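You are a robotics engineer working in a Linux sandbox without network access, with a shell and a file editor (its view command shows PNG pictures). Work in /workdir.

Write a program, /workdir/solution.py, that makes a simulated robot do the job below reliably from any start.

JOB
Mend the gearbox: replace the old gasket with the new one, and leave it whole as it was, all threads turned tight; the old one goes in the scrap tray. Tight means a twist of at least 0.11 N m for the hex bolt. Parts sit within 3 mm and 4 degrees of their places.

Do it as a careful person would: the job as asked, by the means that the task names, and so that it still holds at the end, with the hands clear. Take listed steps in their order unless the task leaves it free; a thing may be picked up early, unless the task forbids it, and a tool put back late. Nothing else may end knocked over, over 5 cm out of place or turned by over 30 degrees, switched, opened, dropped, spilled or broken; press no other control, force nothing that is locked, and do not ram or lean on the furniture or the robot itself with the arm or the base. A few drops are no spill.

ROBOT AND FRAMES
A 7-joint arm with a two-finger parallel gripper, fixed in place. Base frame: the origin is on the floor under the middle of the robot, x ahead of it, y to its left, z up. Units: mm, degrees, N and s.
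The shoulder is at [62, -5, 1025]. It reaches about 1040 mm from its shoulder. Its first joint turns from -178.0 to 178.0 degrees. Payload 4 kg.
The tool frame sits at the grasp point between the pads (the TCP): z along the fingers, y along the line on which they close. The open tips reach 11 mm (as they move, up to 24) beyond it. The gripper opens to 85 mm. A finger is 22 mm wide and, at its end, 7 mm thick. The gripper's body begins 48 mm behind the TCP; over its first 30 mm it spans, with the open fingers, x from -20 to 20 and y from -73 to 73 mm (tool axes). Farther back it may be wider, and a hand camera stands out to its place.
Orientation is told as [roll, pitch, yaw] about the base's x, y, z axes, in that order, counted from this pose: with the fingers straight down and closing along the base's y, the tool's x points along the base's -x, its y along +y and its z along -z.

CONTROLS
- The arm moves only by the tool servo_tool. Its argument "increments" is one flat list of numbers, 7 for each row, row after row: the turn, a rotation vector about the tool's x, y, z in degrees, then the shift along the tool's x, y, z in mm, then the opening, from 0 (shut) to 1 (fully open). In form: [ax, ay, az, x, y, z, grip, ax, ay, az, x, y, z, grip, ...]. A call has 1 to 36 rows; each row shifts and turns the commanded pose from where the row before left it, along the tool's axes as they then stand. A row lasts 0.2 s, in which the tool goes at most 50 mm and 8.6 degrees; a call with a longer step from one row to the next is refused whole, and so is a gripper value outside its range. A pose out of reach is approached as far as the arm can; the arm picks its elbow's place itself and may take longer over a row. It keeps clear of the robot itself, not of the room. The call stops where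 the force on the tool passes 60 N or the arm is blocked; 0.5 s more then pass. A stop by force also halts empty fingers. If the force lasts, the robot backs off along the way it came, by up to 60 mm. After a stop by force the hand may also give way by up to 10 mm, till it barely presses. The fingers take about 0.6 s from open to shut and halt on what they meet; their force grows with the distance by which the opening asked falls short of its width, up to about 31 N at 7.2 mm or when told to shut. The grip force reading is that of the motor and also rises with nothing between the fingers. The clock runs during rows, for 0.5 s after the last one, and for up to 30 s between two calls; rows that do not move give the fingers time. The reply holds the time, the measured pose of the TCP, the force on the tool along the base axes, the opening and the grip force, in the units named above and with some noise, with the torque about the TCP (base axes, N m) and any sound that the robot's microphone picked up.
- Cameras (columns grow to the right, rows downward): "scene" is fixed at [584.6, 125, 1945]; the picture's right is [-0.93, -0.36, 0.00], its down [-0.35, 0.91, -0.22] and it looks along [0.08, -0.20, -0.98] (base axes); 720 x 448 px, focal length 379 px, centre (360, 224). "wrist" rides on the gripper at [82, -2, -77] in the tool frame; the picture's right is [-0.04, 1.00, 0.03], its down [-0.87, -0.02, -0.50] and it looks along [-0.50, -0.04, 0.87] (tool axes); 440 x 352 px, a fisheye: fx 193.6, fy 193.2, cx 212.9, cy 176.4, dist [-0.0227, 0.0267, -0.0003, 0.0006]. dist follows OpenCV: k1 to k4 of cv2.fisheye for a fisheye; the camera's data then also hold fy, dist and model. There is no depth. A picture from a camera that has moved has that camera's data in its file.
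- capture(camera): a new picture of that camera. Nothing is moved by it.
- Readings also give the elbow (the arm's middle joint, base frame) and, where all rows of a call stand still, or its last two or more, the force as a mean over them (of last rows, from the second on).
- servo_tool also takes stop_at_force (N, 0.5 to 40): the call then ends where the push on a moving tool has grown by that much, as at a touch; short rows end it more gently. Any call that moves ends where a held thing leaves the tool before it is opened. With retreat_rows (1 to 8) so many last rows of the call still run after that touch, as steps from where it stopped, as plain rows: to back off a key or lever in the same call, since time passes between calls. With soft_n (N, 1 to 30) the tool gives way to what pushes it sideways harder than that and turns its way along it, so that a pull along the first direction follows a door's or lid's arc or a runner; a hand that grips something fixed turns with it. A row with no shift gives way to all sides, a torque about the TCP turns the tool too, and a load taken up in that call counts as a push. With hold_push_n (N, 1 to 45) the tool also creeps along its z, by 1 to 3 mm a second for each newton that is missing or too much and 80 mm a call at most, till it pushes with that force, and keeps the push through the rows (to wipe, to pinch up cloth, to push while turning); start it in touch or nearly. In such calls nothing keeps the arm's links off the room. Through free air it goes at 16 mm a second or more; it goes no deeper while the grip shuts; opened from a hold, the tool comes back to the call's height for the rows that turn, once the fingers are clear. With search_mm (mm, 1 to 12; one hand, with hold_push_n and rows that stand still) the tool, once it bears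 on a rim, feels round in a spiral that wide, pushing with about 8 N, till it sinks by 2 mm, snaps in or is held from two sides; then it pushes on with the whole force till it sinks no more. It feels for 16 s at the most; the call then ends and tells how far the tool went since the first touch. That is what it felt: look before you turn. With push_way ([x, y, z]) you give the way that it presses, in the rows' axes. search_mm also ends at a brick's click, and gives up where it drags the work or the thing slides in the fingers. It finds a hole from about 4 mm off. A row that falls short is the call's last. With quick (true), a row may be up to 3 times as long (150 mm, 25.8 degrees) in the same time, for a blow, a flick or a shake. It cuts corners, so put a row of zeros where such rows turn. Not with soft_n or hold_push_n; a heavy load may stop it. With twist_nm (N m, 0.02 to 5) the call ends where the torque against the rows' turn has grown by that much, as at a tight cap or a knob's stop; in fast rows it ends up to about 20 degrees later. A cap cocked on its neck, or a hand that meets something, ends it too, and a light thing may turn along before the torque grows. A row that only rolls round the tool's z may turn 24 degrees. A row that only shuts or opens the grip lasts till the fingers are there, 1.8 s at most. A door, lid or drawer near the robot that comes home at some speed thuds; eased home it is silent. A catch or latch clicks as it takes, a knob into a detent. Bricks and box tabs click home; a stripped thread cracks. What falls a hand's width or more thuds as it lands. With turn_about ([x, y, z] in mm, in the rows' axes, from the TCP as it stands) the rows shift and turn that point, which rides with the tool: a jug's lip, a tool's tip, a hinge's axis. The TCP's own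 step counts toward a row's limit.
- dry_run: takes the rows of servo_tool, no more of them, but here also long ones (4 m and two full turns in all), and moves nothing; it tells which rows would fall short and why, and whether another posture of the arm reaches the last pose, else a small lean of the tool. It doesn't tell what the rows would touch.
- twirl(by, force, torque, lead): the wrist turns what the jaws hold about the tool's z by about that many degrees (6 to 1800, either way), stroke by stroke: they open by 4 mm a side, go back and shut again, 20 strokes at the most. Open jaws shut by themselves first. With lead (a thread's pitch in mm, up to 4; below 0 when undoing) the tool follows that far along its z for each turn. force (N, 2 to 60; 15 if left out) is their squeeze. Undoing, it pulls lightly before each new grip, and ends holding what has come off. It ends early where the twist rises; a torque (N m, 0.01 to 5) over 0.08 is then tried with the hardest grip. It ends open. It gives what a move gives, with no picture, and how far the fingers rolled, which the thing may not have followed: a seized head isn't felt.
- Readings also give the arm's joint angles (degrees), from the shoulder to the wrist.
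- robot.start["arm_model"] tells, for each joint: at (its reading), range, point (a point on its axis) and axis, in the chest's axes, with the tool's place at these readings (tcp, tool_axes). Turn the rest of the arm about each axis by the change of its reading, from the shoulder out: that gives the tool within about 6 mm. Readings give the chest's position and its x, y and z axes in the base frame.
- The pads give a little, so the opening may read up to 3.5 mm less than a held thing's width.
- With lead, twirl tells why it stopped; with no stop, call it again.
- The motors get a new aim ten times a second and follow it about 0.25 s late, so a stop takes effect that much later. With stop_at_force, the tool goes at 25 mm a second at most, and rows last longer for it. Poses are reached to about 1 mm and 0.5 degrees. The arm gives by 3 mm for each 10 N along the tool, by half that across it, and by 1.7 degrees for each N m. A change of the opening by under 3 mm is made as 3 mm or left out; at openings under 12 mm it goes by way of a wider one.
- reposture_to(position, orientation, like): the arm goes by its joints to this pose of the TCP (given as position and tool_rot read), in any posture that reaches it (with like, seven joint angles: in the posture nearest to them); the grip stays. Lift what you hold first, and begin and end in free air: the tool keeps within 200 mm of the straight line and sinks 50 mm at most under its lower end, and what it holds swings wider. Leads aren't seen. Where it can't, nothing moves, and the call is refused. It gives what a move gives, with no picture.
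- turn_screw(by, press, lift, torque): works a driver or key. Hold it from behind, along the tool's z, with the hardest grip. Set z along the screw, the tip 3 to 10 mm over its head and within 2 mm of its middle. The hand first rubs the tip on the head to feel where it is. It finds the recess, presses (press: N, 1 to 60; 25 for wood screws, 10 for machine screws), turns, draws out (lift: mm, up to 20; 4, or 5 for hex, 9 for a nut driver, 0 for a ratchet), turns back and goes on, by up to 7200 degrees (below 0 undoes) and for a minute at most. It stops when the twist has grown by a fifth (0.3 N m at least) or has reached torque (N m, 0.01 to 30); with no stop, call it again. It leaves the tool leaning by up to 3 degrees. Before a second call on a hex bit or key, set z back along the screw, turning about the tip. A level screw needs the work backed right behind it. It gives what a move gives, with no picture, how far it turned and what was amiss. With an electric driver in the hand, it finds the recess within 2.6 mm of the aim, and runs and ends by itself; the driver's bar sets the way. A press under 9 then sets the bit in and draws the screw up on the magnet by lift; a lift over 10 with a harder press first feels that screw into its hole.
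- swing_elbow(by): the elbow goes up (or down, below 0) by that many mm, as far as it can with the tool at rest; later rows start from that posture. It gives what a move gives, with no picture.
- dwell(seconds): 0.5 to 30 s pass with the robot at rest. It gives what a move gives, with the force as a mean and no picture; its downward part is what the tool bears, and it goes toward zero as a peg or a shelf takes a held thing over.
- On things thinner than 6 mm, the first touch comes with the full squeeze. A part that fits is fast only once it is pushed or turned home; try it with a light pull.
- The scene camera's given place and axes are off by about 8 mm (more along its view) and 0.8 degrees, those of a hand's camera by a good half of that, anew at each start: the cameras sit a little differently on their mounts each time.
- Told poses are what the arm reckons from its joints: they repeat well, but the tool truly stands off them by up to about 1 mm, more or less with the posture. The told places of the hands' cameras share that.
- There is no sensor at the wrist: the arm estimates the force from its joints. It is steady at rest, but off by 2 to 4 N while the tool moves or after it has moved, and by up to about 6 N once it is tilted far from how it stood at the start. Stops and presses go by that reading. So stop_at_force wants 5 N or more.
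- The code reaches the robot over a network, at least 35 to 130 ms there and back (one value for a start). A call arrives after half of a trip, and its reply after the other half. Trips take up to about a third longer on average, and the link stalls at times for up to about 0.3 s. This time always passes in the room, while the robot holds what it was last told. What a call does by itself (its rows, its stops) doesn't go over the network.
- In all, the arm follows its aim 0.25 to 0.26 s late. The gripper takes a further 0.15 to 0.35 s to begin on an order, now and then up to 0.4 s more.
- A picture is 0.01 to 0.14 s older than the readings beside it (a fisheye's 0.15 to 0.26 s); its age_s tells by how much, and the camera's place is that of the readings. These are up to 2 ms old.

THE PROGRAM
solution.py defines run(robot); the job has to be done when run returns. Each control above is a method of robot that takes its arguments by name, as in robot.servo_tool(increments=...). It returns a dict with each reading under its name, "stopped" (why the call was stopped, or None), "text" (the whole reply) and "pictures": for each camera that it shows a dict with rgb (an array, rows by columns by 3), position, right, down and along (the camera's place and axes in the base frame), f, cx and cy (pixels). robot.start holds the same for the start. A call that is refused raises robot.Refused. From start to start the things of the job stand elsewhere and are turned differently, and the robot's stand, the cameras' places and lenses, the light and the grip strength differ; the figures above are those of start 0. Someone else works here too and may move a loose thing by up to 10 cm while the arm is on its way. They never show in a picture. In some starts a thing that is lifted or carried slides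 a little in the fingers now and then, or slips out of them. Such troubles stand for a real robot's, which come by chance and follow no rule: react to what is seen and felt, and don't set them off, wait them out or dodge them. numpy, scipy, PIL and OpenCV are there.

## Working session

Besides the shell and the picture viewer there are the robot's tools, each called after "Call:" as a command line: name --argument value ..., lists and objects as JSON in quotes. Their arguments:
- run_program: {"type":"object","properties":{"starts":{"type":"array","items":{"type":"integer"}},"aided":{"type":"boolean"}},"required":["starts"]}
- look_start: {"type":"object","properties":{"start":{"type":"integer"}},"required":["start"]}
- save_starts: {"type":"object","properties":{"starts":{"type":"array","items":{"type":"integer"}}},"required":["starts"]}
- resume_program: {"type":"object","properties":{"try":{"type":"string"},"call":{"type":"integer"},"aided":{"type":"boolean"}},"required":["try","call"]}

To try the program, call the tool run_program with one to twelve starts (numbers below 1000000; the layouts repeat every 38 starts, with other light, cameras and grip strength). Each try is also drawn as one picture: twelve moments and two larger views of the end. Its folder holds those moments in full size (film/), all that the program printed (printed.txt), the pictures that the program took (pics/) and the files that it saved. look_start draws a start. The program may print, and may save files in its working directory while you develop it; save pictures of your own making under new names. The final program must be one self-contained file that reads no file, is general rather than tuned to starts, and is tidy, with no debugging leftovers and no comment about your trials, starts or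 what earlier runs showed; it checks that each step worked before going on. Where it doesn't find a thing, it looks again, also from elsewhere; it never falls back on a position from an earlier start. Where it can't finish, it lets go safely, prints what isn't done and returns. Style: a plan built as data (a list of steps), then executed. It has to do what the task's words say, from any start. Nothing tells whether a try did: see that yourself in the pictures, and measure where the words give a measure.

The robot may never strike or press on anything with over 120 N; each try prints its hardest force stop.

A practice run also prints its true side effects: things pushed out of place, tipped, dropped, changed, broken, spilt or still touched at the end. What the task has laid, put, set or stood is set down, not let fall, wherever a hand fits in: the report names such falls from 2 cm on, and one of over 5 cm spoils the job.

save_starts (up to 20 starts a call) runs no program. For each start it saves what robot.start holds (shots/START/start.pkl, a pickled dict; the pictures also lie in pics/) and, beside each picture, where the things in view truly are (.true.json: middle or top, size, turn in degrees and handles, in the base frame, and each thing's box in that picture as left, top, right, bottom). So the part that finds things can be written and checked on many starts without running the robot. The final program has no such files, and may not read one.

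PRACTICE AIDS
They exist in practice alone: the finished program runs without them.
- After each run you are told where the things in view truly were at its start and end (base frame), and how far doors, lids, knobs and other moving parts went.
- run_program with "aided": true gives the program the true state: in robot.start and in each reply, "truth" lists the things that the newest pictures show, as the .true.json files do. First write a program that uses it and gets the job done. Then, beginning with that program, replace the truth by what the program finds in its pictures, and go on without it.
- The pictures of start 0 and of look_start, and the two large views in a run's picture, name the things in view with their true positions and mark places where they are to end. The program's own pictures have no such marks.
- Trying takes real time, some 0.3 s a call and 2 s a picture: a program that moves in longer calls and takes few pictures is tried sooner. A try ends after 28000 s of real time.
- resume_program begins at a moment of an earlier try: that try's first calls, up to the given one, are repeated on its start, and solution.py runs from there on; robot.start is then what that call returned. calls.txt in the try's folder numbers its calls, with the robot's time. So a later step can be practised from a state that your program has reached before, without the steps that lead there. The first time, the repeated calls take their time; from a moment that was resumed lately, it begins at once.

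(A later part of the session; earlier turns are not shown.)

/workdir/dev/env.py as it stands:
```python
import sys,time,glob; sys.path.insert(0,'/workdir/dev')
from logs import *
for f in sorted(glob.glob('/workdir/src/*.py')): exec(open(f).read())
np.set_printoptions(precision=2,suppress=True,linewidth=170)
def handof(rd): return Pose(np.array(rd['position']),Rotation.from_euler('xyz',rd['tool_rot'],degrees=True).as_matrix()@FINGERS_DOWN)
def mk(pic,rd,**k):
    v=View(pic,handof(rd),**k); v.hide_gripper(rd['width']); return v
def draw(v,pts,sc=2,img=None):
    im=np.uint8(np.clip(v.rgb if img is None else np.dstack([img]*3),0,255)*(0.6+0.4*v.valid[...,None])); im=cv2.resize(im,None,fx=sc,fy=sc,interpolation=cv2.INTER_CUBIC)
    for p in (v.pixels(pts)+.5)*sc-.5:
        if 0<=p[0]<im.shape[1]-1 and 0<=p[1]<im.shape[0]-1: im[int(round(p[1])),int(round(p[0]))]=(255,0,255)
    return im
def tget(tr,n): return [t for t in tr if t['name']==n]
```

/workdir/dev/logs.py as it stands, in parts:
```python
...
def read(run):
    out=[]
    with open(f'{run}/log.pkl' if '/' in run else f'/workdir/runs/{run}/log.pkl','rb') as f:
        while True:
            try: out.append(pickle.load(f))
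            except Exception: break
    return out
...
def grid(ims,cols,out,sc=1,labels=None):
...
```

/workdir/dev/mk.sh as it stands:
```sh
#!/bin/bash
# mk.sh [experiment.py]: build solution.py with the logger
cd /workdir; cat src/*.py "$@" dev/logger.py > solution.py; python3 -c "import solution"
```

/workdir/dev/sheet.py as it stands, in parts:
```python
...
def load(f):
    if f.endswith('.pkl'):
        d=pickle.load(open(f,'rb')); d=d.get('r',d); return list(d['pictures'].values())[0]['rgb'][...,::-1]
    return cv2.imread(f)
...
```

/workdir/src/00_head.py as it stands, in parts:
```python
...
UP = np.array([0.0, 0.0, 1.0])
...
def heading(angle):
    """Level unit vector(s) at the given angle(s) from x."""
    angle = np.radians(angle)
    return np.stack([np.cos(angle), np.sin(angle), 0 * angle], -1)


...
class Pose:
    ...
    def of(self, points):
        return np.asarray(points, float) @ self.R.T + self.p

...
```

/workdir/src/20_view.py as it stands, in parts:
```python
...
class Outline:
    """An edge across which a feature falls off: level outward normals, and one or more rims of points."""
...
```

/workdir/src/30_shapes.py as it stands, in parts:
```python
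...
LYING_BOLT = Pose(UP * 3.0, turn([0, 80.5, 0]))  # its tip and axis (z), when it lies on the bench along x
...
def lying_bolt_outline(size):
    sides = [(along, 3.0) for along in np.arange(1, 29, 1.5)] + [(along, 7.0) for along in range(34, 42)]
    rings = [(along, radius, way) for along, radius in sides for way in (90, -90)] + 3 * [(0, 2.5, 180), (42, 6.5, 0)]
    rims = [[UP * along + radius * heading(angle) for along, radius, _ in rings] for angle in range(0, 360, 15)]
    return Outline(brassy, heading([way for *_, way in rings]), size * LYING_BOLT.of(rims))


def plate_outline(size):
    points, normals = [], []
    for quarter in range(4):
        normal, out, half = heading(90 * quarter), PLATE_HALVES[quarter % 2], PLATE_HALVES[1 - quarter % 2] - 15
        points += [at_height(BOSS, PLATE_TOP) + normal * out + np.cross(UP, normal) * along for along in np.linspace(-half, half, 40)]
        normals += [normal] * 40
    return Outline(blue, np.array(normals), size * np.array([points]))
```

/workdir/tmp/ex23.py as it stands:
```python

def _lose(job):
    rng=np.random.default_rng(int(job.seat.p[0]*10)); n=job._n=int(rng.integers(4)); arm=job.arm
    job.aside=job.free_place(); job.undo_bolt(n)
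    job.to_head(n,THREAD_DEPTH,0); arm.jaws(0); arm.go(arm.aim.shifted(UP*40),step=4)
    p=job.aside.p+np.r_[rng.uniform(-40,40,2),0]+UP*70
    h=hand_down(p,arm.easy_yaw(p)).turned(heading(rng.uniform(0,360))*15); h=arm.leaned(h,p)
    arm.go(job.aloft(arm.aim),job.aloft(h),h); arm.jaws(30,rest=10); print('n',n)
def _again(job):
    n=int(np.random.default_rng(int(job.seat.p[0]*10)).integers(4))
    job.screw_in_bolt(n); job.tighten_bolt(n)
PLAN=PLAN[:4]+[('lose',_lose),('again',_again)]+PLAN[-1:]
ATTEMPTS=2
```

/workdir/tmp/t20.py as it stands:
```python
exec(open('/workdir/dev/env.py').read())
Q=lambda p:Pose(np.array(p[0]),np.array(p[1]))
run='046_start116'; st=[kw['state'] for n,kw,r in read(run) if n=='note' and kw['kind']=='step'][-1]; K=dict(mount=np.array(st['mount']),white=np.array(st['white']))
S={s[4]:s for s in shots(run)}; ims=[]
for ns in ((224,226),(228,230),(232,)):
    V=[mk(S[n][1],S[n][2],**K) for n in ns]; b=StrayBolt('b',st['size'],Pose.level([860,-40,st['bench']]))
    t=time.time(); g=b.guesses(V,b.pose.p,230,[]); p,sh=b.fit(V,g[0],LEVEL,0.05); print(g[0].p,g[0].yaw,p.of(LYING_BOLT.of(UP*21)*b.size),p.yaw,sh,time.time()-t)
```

View /workdir/tmp/a.png

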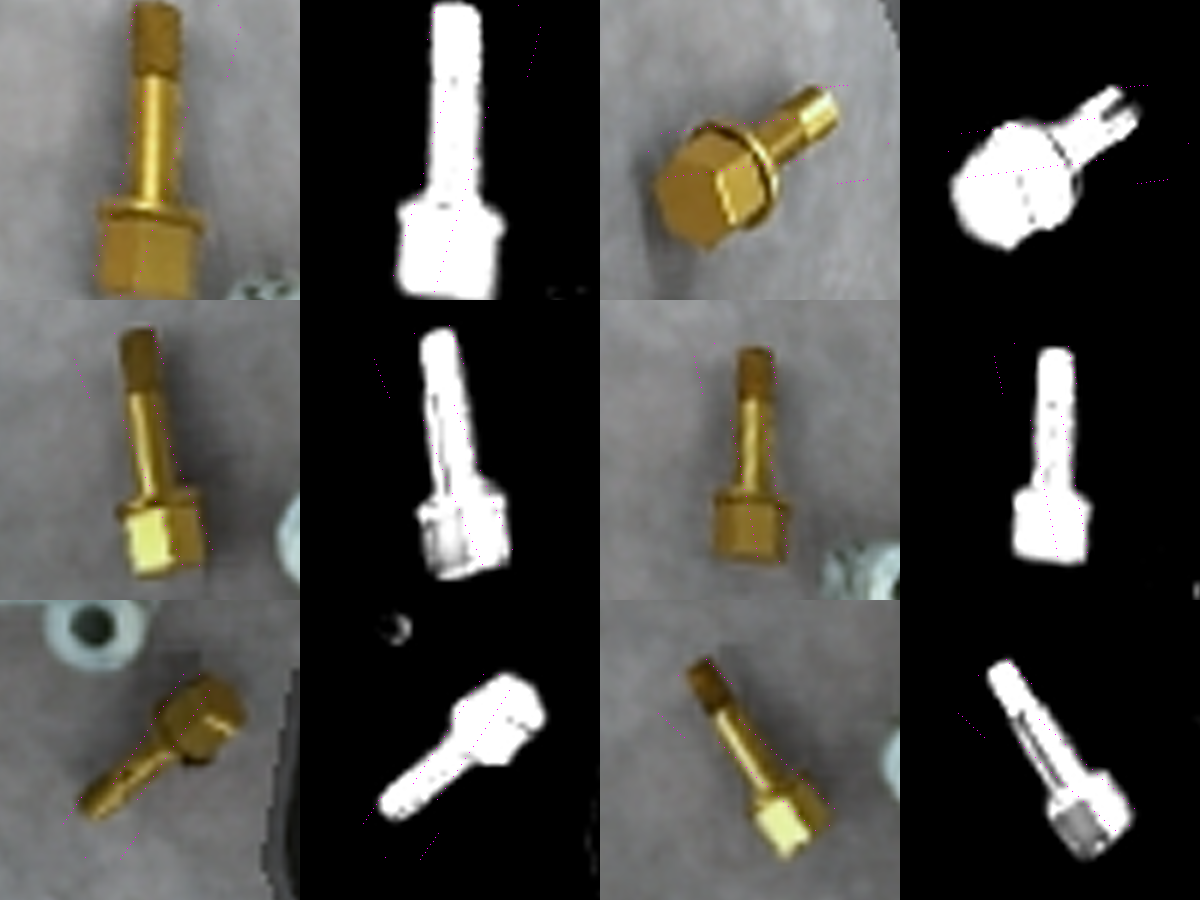

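```bash
cd /workdir && python3 - <<'E'
p='src/30_shapes.py'; s=open(p).read()
a=s.index("    rings = [(along, radius, way)"); b=s.index("def plate_outline")
s=s[:a]+'''    arcs = [(along, radius, way, 70) for along, radius in sides for way in (90, -90)] + 3 * [(0, 2.5, 180, 180), (42, 6.5, 0, 180)]
    rims = [[UP * along + radius * heading(way + t * half) for along, radius, way, half in arcs] for t in np.linspace(-1, 1, 13)]
    return Outline(brassy, heading([way for _, _, way, _ in arcs]), size * LYING_BOLT.of(rims))


'''+s[b:]
open(p,'w').write(s)
E
python3 tmp/t21.py; python3 tmp/t20.py
```

```text
269 183.49336762948096 0.9333333333333333 1.6100939541870187 [([856.0, 35.0, 806.0], 16.0, 80, [16.0, 16.0, 42.0])]
234 204.59648588699363 0.7166666666666667 1.7023688299282105 [([856.0, 35.0, 806.0], 16.0, 80, [16.0, 16.0, 42.0])]
228 223.039688731364 0.8833333333333333 0.9379817960546799 [([856.0, 35.0, 806.0], 16.0, 80, [16.0, 16.0, 42.0])]
267 248.27875942656598 1.0 1.0053177831904667 [([856.0, 35.0, 806.0], 16.0, 80, [16.0, 16.0, 42.0])]
276 249.07372361055033 1.0 1.023267469669765 [([856.0, 35.0, 806.0], 16.0, 80, [16.0, 16.0, 42.0])]
230 253.6232350813082 0.9166666666666666 1.7771143038297559 [([856.0, 35.0, 806.0], 16.0, 80, [16.0, 16.0, 42.0])]
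226 256.2205416075173 0.9333333333333333 0.36195905392165545 [([856.0, 35.0, 806.0], 16.0, 80, [16.0, 16.0, 42.0])]
[865.    55.   798.11] -112.00000000000001 [855.22  34.08 804.8 ] -111.97036524902578 0.9416666666666667 0.28452181816101074
[865.    55.   798.11] -112.00000000000001 [855.89  34.9  804.8 ] -111.47912866207251 0.9 0.2911202907562256
[865.    52.5  798.11] -120.00000000000001 [855.81  35.66 804.8 ] -111.51459253959828 0.9166666666666666 0.2902710437774658
```

View /workdir/tmp/a.png

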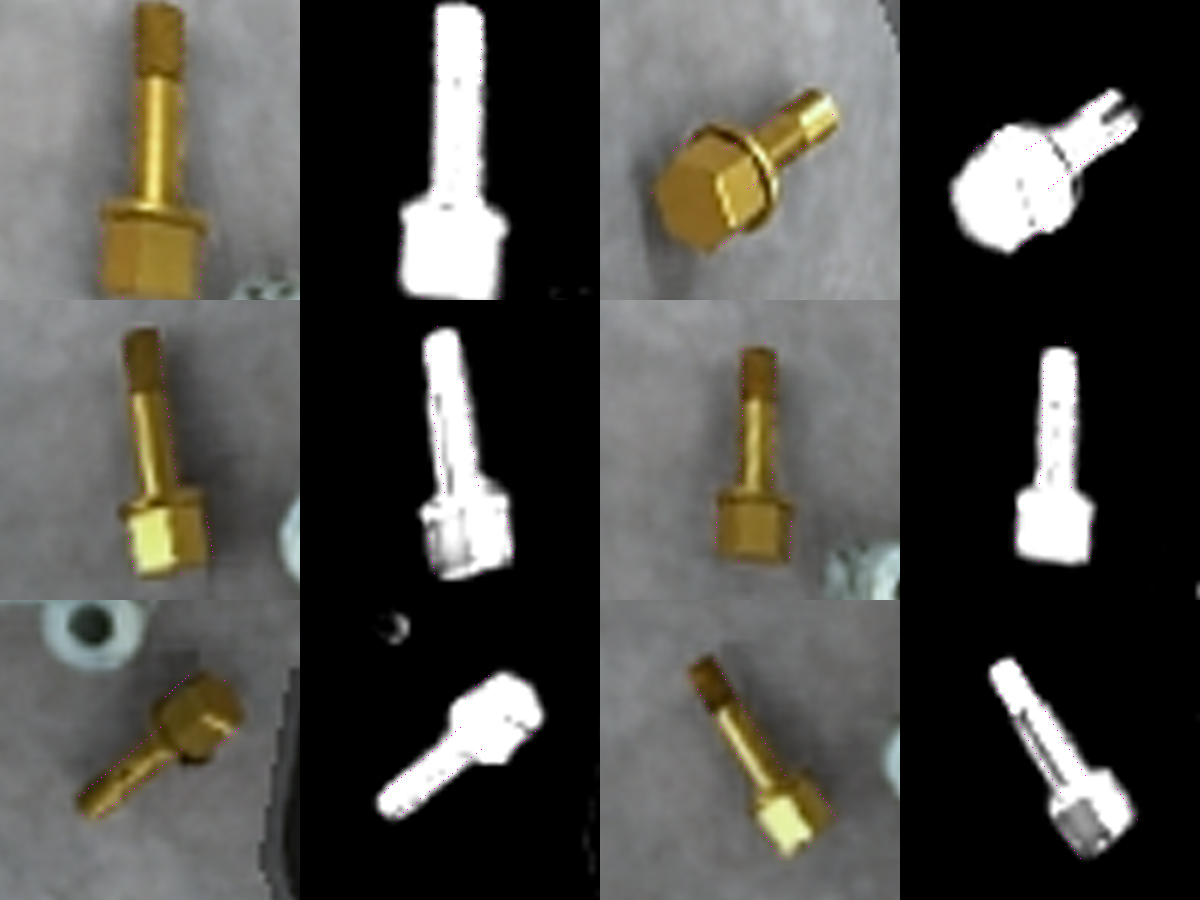

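```bash
cd /workdir && dev/mk.sh tmp/ex23.py
```

```text
(no output)
```

Call:
run_program --starts '[1,2,3,4,5,6]' --aided true

```text
start 1: the program ran to its end; ended at 407 s after 108 calls; force stops 0; side effects: none; picture: runs/048_start1/film.png
truly, at the start (base frame, mm): new gasket middle [599.0, 170.0, 817.0], turned 36.0 degrees; side cover middle [545.0, -154.0, 874.0], turned -93.0 degrees; hex bolt middle [587.0, -94.0, 869.0], turned -132.0 degrees; hex bolt middle [504.0, -89.0, 868.0], turned -59.0 degrees; hex bolt middle [576.0, -209.0, 868.0], turned 84.0 degrees; hex bolt middle [503.0, -205.0, 867.0], turned -178.0 degrees; old gasket middle [534.0, -154.0, 854.0], turned -93.0 degrees; scrap top [561.0, -397.0, 804.0], turned -104.0 degrees; scrap tray middle [561.0, -397.0, 815.0], turned -104.0 degrees; bolt block middle [509.0, 22.0, 816.0], turned -138.0 degrees
truly, at the end (base frame, mm): new gasket middle [599.0, 170.0, 817.0], turned 36.0 degrees; side cover middle [545.0, -154.0, 874.0], turned -93.0 degrees; hex bolt middle [587.0, -94.0, 869.0], turned -132.0 degrees; hex bolt middle [504.0, -89.0, 867.0], turned 82.0 degrees; hex bolt middle [576.0, -209.0, 868.0], turned 84.0 degrees; hex bolt middle [503.0, -205.0, 867.0], turned -178.0 degrees; old gasket middle [534.0, -154.0, 854.0], turned -93.0 degrees; scrap top [561.0, -397.0, 804.0], turned -104.0 degrees; bolt block middle [509.0, 22.0, 816.0], turned -138.0 degrees; gasket rest middle [581.0, 178.0, 808.0], turned -131.0 degrees
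truly, parts that move: throttle lever turns from 0 (shut) to 30 (open) degrees: 0 at the start, 0 to 0 on the way, 0 at the end; choke lever turns from 0 (shut) to 45 (open) degrees: -0 at the start, -0 to -0 on the way, -0 at the end; fuel tap turns from 0 (shut) to 60 (open) degrees: 0.1 at the start, 0.1 to 0.1 on the way, 0.1 at the end; belt pulley turns from 0 (shut) to 360 (open) degrees: -0 at the start, -0 to -0 on the way, -0 at the end; ignition switch turns from 0 (shut) to 90 (open) degrees: 0 at the start, 0 to 0 on the way, 0 at the end
n 3
The gearbox is mended.

start 2: the program ran to its end; ended at 401 s after 108 calls; force stops 0; side effects: none; picture: runs/048_start2/film.png
truly, at the start (base frame, mm): new gasket middle [745.0, 339.0, 815.0], turned 71.0 degrees; side cover middle [693.0, -19.0, 875.0], turned -93.0 degrees; old gasket middle [681.0, -18.0, 854.0], turned -93.0 degrees; scrap top [708.0, -275.0, 803.0], turned -103.0 degrees
truly, at the end (base frame, mm): new gasket middle [745.0, 339.0, 815.0], turned 71.0 degrees; side cover middle [693.0, -19.0, 875.0], turned -93.0 degrees; hex bolt middle [736.0, 43.0, 867.0], turned -12.0 degrees; hex bolt middle [651.0, 48.0, 869.0], turned 159.0 degrees; hex bolt middle [724.0, -75.0, 867.0], turned -93.0 degrees; hex bolt middle [650.0, -71.0, 868.0], turned 158.0 degrees; old gasket middle [681.0, -18.0, 854.0], turned -93.0 degrees; scrap top [708.0, -275.0, 803.0], turned -103.0 degrees
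truly, parts that move: fuel tap turns from 0 (shut) to 60 (open) degrees: 0.1 at the start, 0.1 to 0.1 on the way, 0.1 at the end; choke lever turns from 0 (shut) to 45 (open) degrees: -0 at the start, -0 to -0 on the way, -0 at the end; throttle lever turns from 0 (shut) to 30 (open) degrees: 0 at the start, 0 to 0 on the way, 0 at the end
n 0
The gearbox is mended.

start 3: the program ran to its end; ended at 389 s after 107 calls; force stops 0; side effects: none; picture: runs/048_start3/film.png
truly, at the start (base frame, mm): new gasket middle [697.0, 229.0, 813.0], turned -120.0 degrees; side cover middle [670.0, -109.0, 871.0], turned -91.0 degrees; hex bolt middle [626.0, -45.0, 863.0], turned -91.0 degrees; hex bolt middle [702.0, -163.0, 865.0], turned -132.0 degrees; hex bolt middle [628.0, -161.0, 863.0], turned -91.0 degrees; old gasket middle [658.0, -109.0, 850.0], turned -91.0 degrees; scrap top [666.0, -341.0, 800.0], turned -82.0 degrees
truly, at the end (base frame, mm): new gasket middle [697.0, 229.0, 813.0], turned -120.0 degrees; side cover middle [670.0, -109.0, 871.0], turned -91.0 degrees; hex bolt middle [710.0, -47.0, 863.0], turned -91.0 degrees; hex bolt middle [626.0, -45.0, 863.0], turned 90.0 degrees; hex bolt middle [702.0, -163.0, 865.0], turned -132.0 degrees; hex bolt middle [628.0, -161.0, 863.0], turned -91.0 degrees; old gasket middle [658.0, -109.0, 850.0], turned -91.0 degrees; scrap top [666.0, -341.0, 800.0], turned -82.0 degrees; bolt block middle [715.0, 79.0, 815.0], turned -48.0 degrees
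truly, parts that move: fuel tap turns from 0 (shut) to 60 (open) degrees: 0.1 at the start, 0.1 to 0.1 on the way, 0.1 at the end; choke lever turns from 0 (shut) to 45 (open) degrees: -0 at the start, -0 to -0 on the way, -0 at the end; throttle lever turns from 0 (shut) to 30 (open) degrees: 0 at the start, 0 to 0 on the way, 0 at the end; ignition switch turns from 0 (shut) to 90 (open) degrees: 0 at the start, 0 to 0 on the way, 0 at the end
n 3
The gearbox is mended.

start 4: the program ran to its end; ended at 423 s after 125 calls; force stops 0; side effects: none; picture: runs/048_start4/film.png
truly, at the start (base frame, mm): new gasket middle [671.0, 261.0, 818.0], turned -61.0 degrees; side cover middle [620.0, -60.0, 877.0], turned -95.0 degrees; hex bolt middle [579.0, 10.0, 871.0], turned 168.0 degrees; hex bolt middle [573.0, -111.0, 870.0], turned -37.0 degrees; old gasket middle [607.0, -59.0, 855.0], turned -95.0 degrees; scrap top [602.0, -292.0, 803.0], turned -109.0 degrees
truly, at the end (base frame, mm): new gasket middle [671.0, 261.0, 818.0], turned -61.0 degrees; side cover middle [620.0, -60.0, 877.0], turned -95.0 degrees; hex bolt middle [666.0, 2.0, 871.0], turned 11.0 degrees; hex bolt middle [579.0, 10.0, 871.0], turned 168.0 degrees; hex bolt middle [649.0, -118.0, 869.0], turned -95.0 degrees; hex bolt middle [573.0, -111.0, 869.0], turned -166.0 degrees; old gasket middle [607.0, -59.0, 855.0], turned -95.0 degrees; scrap top [602.0, -292.0, 803.0], turned -109.0 degrees; bolt block middle [612.0, 119.0, 815.0], turned -129.0 degrees; scrap tray middle [602.0, -292.0, 814.0], turned -109.0 degrees
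truly, parts that move: choke lever turns from 0 (shut) to 45 (open) degrees: -0 at the start, -0 to -0 on the way, -0 at the end; fuel tap turns from 0 (shut) to 60 (open) degrees: 0.1 at the start, 0.1 to 0.1 on the way, 0.1 at the end; throttle lever turns from 0 (shut) to 30 (open) degrees: 0 at the start, 0 to 0 on the way, 0 at the end; ignition switch turns from 0 (shut) to 90 (open) degrees: 0 at the start, 0 to 0 on the way, 0 at the end
n 1
The gearbox is mended.

start 5: the program ran to its end; ended at 356 s after 107 calls; force stops 0; side effects: none; picture: runs/048_start5/film.png
truly, at the start (base frame, mm): new gasket middle [586.0, 222.0, 808.0], turned -121.0 degrees; side cover middle [547.0, -79.0, 866.0], turned -86.0 degrees; hex bolt middle [581.0, -13.0, 859.0], turned 118.0 degrees; hex bolt middle [498.0, -19.0, 859.0], turned 29.0 degrees; hex bolt middle [584.0, -129.0, 859.0], turned -86.0 degrees; hex bolt middle [511.0, -134.0, 860.0], turned 46.0 degrees; old gasket middle [535.0, -80.0, 846.0], turned -86.0 degrees; scrap top [571.0, -303.0, 796.0], turned -97.0 degrees; bolt block middle [574.0, 59.0, 808.0], turned -91.0 degrees; gasket rest middle [588.0, 226.0, 800.0], turned -104.0 degrees
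truly, at the end (base frame, mm): new gasket middle [586.0, 222.0, 808.0], turned -121.0 degrees; side cover middle [547.0, -79.0, 866.0], turned -86.0 degrees; hex bolt middle [581.0, -13.0, 859.0], turned 118.0 degrees; hex bolt middle [498.0, -19.0, 859.0], turned 29.0 degrees; hex bolt middle [584.0, -129.0, 859.0], turned -86.0 degrees; hex bolt middle [511.0, -134.0, 859.0], turned -173.0 degrees; old gasket middle [535.0, -80.0, 846.0], turned -86.0 degrees; scrap top [571.0, -303.0, 796.0], turned -97.0 degrees; bolt block middle [574.0, 59.0, 808.0], turned -91.0 degrees; gasket rest middle [588.0, 226.0, 800.0], turned -104.0 degrees; scrap tray middle [571.0, -303.0, 806.0], turned -97.0 degrees
truly, parts that move: choke lever turns from 0 (shut) to 45 (open) degrees: -0 at the start, -0 to -0 on the way, -0 at the end; fuel tap turns from 0 (shut) to 60 (open) degrees: 0.1 at the start, 0.1 to 0.1 on the way, 0.1 at the end; throttle lever turns from 0 (shut) to 30 (open) degrees: 0 at the start, 0 to 0 on the way, 0 at the end; ignition switch turns from 0 (shut) to 90 (open) degrees: 0 at the start, 0 to 0 on the way, 0 at the end
n 1
The gearbox is mended.

start 6: the program ran to its end; ended at 407 s after 108 calls; force stops 0; side effects: none; picture: runs/048_start6/film.png
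truly, at the start (base frame, mm): new gasket middle [651.0, 311.0, 827.0], turned 56.0 degrees; side cover middle [595.0, -38.0, 883.0], turned -87.0 degrees; hex bolt middle [629.0, 27.0, 878.0], turned -95.0 degrees; hex bolt middle [547.0, 22.0, 875.0], turned -87.0 degrees; hex bolt middle [631.0, -88.0, 876.0], turned -108.0 degrees; hex bolt middle [558.0, -92.0, 878.0], turned -117.0 degrees; old gasket middle [583.0, -38.0, 862.0], turned -87.0 degrees; scrap top [686.0, -264.0, 813.0], turned -96.0 degrees; scrap tray middle [686.0, -264.0, 825.0], turned -96.0 degrees; bolt block middle [568.0, 91.0, 828.0], turned -101.0 degrees
truly, at the end (base frame, mm): new gasket middle [651.0, 311.0, 827.0], turned 56.0 degrees; side cover middle [595.0, -38.0, 883.0], turned -87.0 degrees; hex bolt middle [629.0, 27.0, 878.0], turned -95.0 degrees; hex bolt middle [547.0, 22.0, 875.0], turned -87.0 degrees; hex bolt middle [631.0, -88.0, 876.0], turned -108.0 degrees; hex bolt middle [558.0, -92.0, 875.0], turned 129.0 degrees; old gasket middle [583.0, -38.0, 862.0], turned -87.0 degrees; scrap top [686.0, -264.0, 813.0], turned -96.0 degrees; bolt block middle [568.0, 91.0, 828.0], turned -101.0 degrees
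truly, parts that move: choke lever turns from 0 (shut) to 45 (open) degrees: -0 at the start, -0 to -0 on the way, -0 at the end; fuel tap turns from 0 (shut) to 60 (open) degrees: 0.1 at the start, 0.1 to 0.1 on the way, 0.1 at the end; throttle lever turns from 0 (shut) to 30 (open) degrees: 0 at the start, 0 to 0 on the way, 0 at the end; ignition switch turns from 0 (shut) to 90 (open) degrees: 0 at the start, 0 to 0 on the way, 0 at the end; starter lever turns from 0 (shut) to 90 (open) degrees: -0 at the start, -0 to -0 on the way, -0 at the end
n 1
The gearbox is mended.
```

```bash
cd /workdir && for s in 1 2 3 4 5 6; do python3 dev/trace.py 048_start$s again -q | cut -c1-110 | tr '\n' ';' | tr -s ' '; echo; done; python3 dev/trace.py 048_start4 again | grep -v fit | cut -c1-150 | sed -n 20,48p
```

```text
## 5 again @ 58; lower 0.2; fit bolt 4 v2 f3 sh 0.94 moved 3.5 tilt 0.0 err [ 9.1 18.9 14.2] 13.9 ttilt 80; fit bolt 4 v2 f3 sh 0.90 moved 0.2 tilt 0.0 err [ 9. 18.8 14.2] 14.1 ttilt 80; fit bolt 4 v1 f3 sh 0.85 moved 2.1 tilt 0.0 err [10.4 20.4 14.2] 13.7 ttilt 80; lower -0.2; lower -0.1; lower 0.2; lower 0.3; lower 1.1; feel_top 1.1;
## 5 again @ 58; lower 0.3; fit bolt 1 v2 f3 sh 0.89 moved 1.5 tilt 0.0 err [ 13.9 -17. 14.3] -23.1 ttilt 80; fit bolt 1 v2 f3 sh 0.93 moved 0.9 tilt 0.0 err [ 13.4 -16.7 14.3] -23.9 ttilt 80; fit bolt 1 v1 f3 sh 0.79 moved 1.7 tilt 0.0 err [ 14.3 -17.2 14.3] -22.5 ttilt 80; lower 0.5; lower -0.6; lower 0.1; lower 0.2; lower 1.0; feel_top 1.0;
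## 5 again @ 58; lower -0.1; fit bolt 4 v2 f3 sh 0.94 moved 3.1 tilt 0.0 err [-16.8 14.6 14.6] 25.8 ttilt 80; fit bolt 4 v2 f3 sh 0.94 moved 1.5 tilt 0.0 err [-16.6 14. 14.6] 27.1 ttilt 80; fit bolt 4 v1 f3 sh 0.62 moved 2.0 tilt 0.0 err [-17.4 15.4 14.6] 26.0 ttilt 80; lower 0.3; lower -0.5; lower -0.2; lower -0.1; lower 0.9; feel_top 0.9;
## 5 again @ 58; lower -0.0; fit bolt 2 v2 f3 sh 0.87 moved 3.8 tilt 0.0 err [-21.2 2.4 14.8] 4.6 ttilt 80; fit bolt 2 v2 f3 sh 0.82 moved 0.9 tilt 0.0 err [-20.9 2.5 14.8] 3.8 ttilt 80; fit bolt 2 v1 f3 sh 0.83 moved 2.1 tilt 0.0 err [-22.8 2.5 14.8] 4.6 ttilt 80; lower -0.1; lower 0.2; fit bolt 2 v2 f3 sh 0.91 moved 4.8 tilt 0.0 err [ 7. 20.2 14.8] -2.7 ttilt 80; fit bolt 2 v2 f3 sh 0.89 moved 0.4 tilt 0.0 err [ 7.4 20.3 14.8] -2.9 ttilt 80; fit bolt 2 v1 f3 sh 0.88 moved 1.8 tilt 0.0 err [ 7.7 21.8 14.8] -2.0 ttilt 80; lower -0.7; lower -0.1; lower 0.2; lower -0.2; lower 0.8; feel_top 0.8;
## 5 again @ 58; lower -0.3; fit bolt 2 v2 f3 sh 0.97 moved 5.4 tilt 0.0 err [19.9 4.2 14.2] 16.3 ttilt 80; fit bolt 2 v2 f3 sh 0.94 moved 0.8 tilt 0.0 err [19.8 3.7 14.2] 15.6 ttilt 80; fit bolt 2 v1 f3 sh 0.87 moved 3.0 tilt 0.0 err [22.6 4.7 14.2] 15.3 ttilt 80; lower 0.2; lower 0.3; lower -0.5; lower -0.4; lower 0.7; feel_top 0.7;
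## 5 again @ 58; lower -0.0; fit bolt 2 v2 f3 sh 0.88 moved 1.5 tilt 0.0 err [ 6.8 20.7 13.5] 24.1 ttilt 80; fit bolt 2 v2 f3 sh 0.69 moved 3.7 tilt 0.0 err [ 7.1 18.4 13.5] 21.2 ttilt 80; fit bolt 2 v1 f3 sh 0.82 moved 3.3 tilt 0.0 err [ 7.3 21.3 13.5] 22.7 ttilt 80; lower -0.1; lower 0.2; lower -0.0; lower 0.2; lower 1.0; feel_top 1.0;
     lower -0.1
76 servo 226.3 [812.2, 116.0, 825.9] [  0  10 175] F [1 1 1] w 12.9   
77 servo 228.5 [812.6, 116.0, 858.4] [  0  10 175] F [ 0  0 -1] w 12.9   
78 servo 234.2 [762.2, 70.3, 864.9] [-2  8 69] F [ 0 -1 -2] w 12.9   
79 servo 241.0 [762.3, 71.3, 825.1] [-2  8 69] F [-2  0  0] w 12.9 stopped in row 31: the force on the tool changed by as much   
     lower 0.2
80 servo 242.2 [761.9, 70.3, 824.7] [-2  8 69] F [-1  0 -1] w 27.4   
81 servo 244.2 [762.7, 70.3, 854.5] [-2  8 69] F [-1 -1 -1] w 27.4   
82 servo 248.3 [755.9, 77.5, 984.3] [-10  -2 140] F [0 0 0] w 85.1   
83 cap ('hex b', [666, 2, 871], 11, 0) ('hex b', [772, 91, 806], -166, 80)
84 servo 253.0 [761.1, 124.2, 987.5] [  12    0 -122] F [-1  0  0] w 85.1   
85 cap ('hex b', [772, 91, 806], -166, 80) ('hex b', [666, 2, 871], 11, 0)
86 servo 255.7 [774.9, 89.7, 943.7] [   5    2 -101] F [-1 -1  0] w 85.1   
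87 cap ('hex b', [772, 91, 806], -166, 80) ('hex b', [579, 10, 871], 168, 0)
88 servo 261.0 [755.2, 121.6, 943.8] [ -3   1 119] F [ 0  0 -1] w 85.1   
89 cap ('hex b', [772, 91, 806], -166, 80) ('hex b', [666, 2, 871], 11, 0)
90 servo 265.3 [763.9, 66.6, 864.2] [ 0  0 71] F [0 0 0] w 27.0   
91 cap ('hex b', [772, 91, 806], -166, 80) ('hex b', [666, 2, 871], 11, 0)
92 servo 266.9 [765.3, 68.3, 841.4] [ 0  0 72] F [ 0 -1  1] w 27.0   
93 servo 269.7 [765.3, 67.6, 824.7] [ 0  0 72] F [1 0 0] w 27.0   
     lower -0.7
94 servo 270.9 [765.3, 67.9, 825.2] [ 0  0 72] F [ 1  0 -1] w 12.9   
95 servo 273.4 [765.3, 67.9, 857.5] [ 0  0 72] F [-1  0 -2] w 12.9   
96 servo 281.2 [562.6, -121.3, 935.9] [   0   80 -137] F [ 1 -2  1] w 12.9   
97 servo 282.0 [562.6, -121.3, 936.1] [   0   80 -137] F [ 1 -2  1] w 12.9   
98 servo 285.6 [563.0, -121.3, 914.2] [   0   80 -137] F [ 1 -3  2] w 12.9   
     lower -0.1
99 servo 286.8 [563.0, -121.3, 914.2] [   0   80 -137] F [ 1 -3  2] w 27.4   
100 servo 288.8 [563.2, -121.3, 944.4] [   0   80 -137] F [ 1 -3  0] w 27.4   
```

View /workdir/runs/048_start4/film.png

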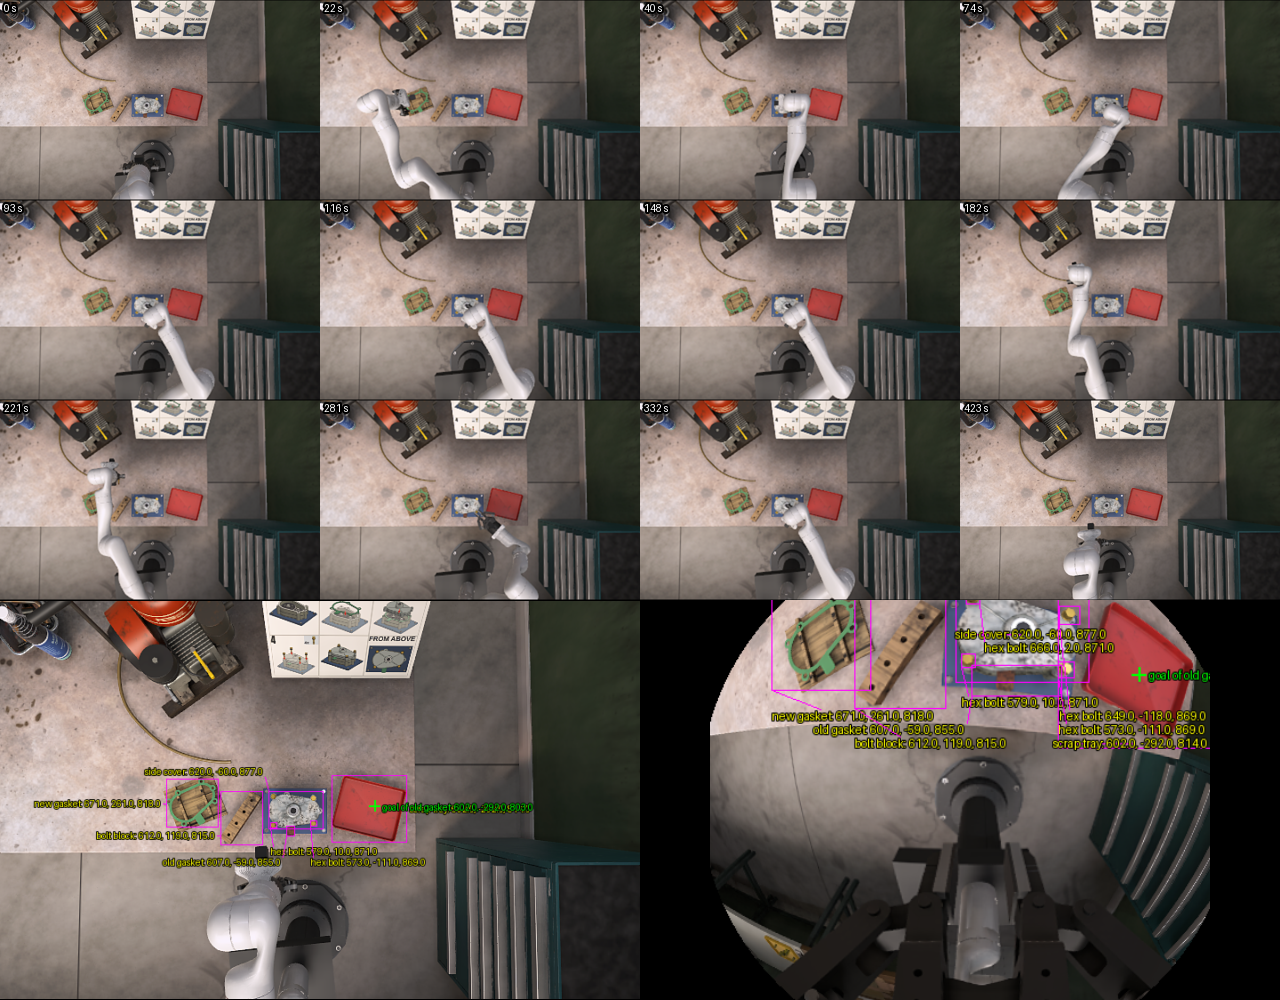

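```bash
cd /workdir && ls tmp | tr '\n' ' ' | cut -c1-1500; grep -il leaflet tmp/*.py dev/*.py old*/* 2>/dev/null; ls shots | tr '\n' ' '; python3 - <<'E'
import json,glob
f=glob.glob('/workdir/shots/4/pics/*scene*.true.json')+glob.glob('/workdir/shots/4/*.true.json'); print(f)
d=json.load(open(f[0])); print([t['name'] for t in (d if isinstance(d,list) else d.get('things',d))])
E
```

```text
a.png b.png cal.pkl cal0.pkl col.py ex20.py ex21.py ex22.py ex23.py ex24.py fitb.py fitg.py m.py reach.py res.py sheet0.png sheet1.png sheet2.png sheet3.png survey.py survey.txt t1.py t10.py t11.py t12.py t13.py t14.py t15.py t16.py t17.py t18.py t19.py t2.py t20.py t21.py t3.py t4.py t5.py t6.py t7.py t8.py t9.py trays.pkl 
0 1 10 11 114 12 13 14 15 16 17 18 19 2 20 21 22 23 24 25 26 27 28 29 3 30 31 32 33 34 35 36 37 38 39 4 40 5 6 7 76 77 8 9 ['/workdir/shots/4/pics/000_scene.true.json']
['new gasket', 'side cover', 'hex bolt', 'hex bolt', 'old gasket', 'scrap']
```

```bash
cd /workdir && cat > tmp/t22.py <<'E'
exec(open('/workdir/dev/env.py').read())
import os
ims=[];lab=[]
for d in sorted(glob.glob('runs/048*'))+sorted(glob.glob('runs/046*')):
    fs=sorted(os.listdir(d+'/film'))
    im=cv2.imread(d+'/film/'+fs[0])[...,::-1]
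    ims.append(im); lab.append(d[5:])
print(fs,ims[0].shape)
grid(ims[:12],3,'tmp/a.png',0.6,lab)
E
python3 tmp/t22.py
```

```text
['00_0s.png', '01_40s.png', '02_84s.png', '03_119s.png', '04_185s.png', '05_271s.png', '06_381s.png', '07_535s.png', '08_742s.png', '09_874s.png', '10_1102s.png', '11_1365s.png'] (400, 640, 3)
```

View /workdir/tmp/a.png

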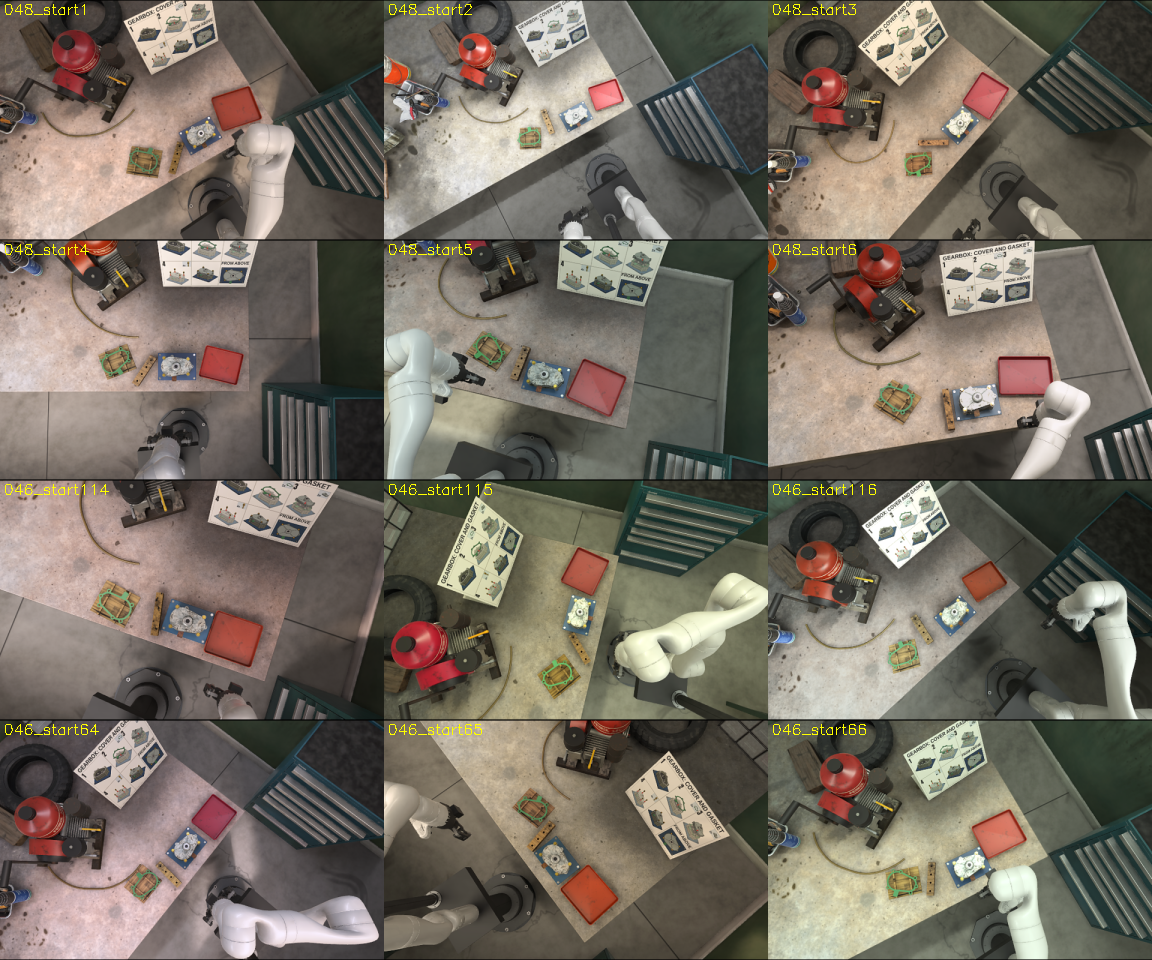

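```bash
cd /workdir && dev/mk.sh
```

```text
(no output)
```

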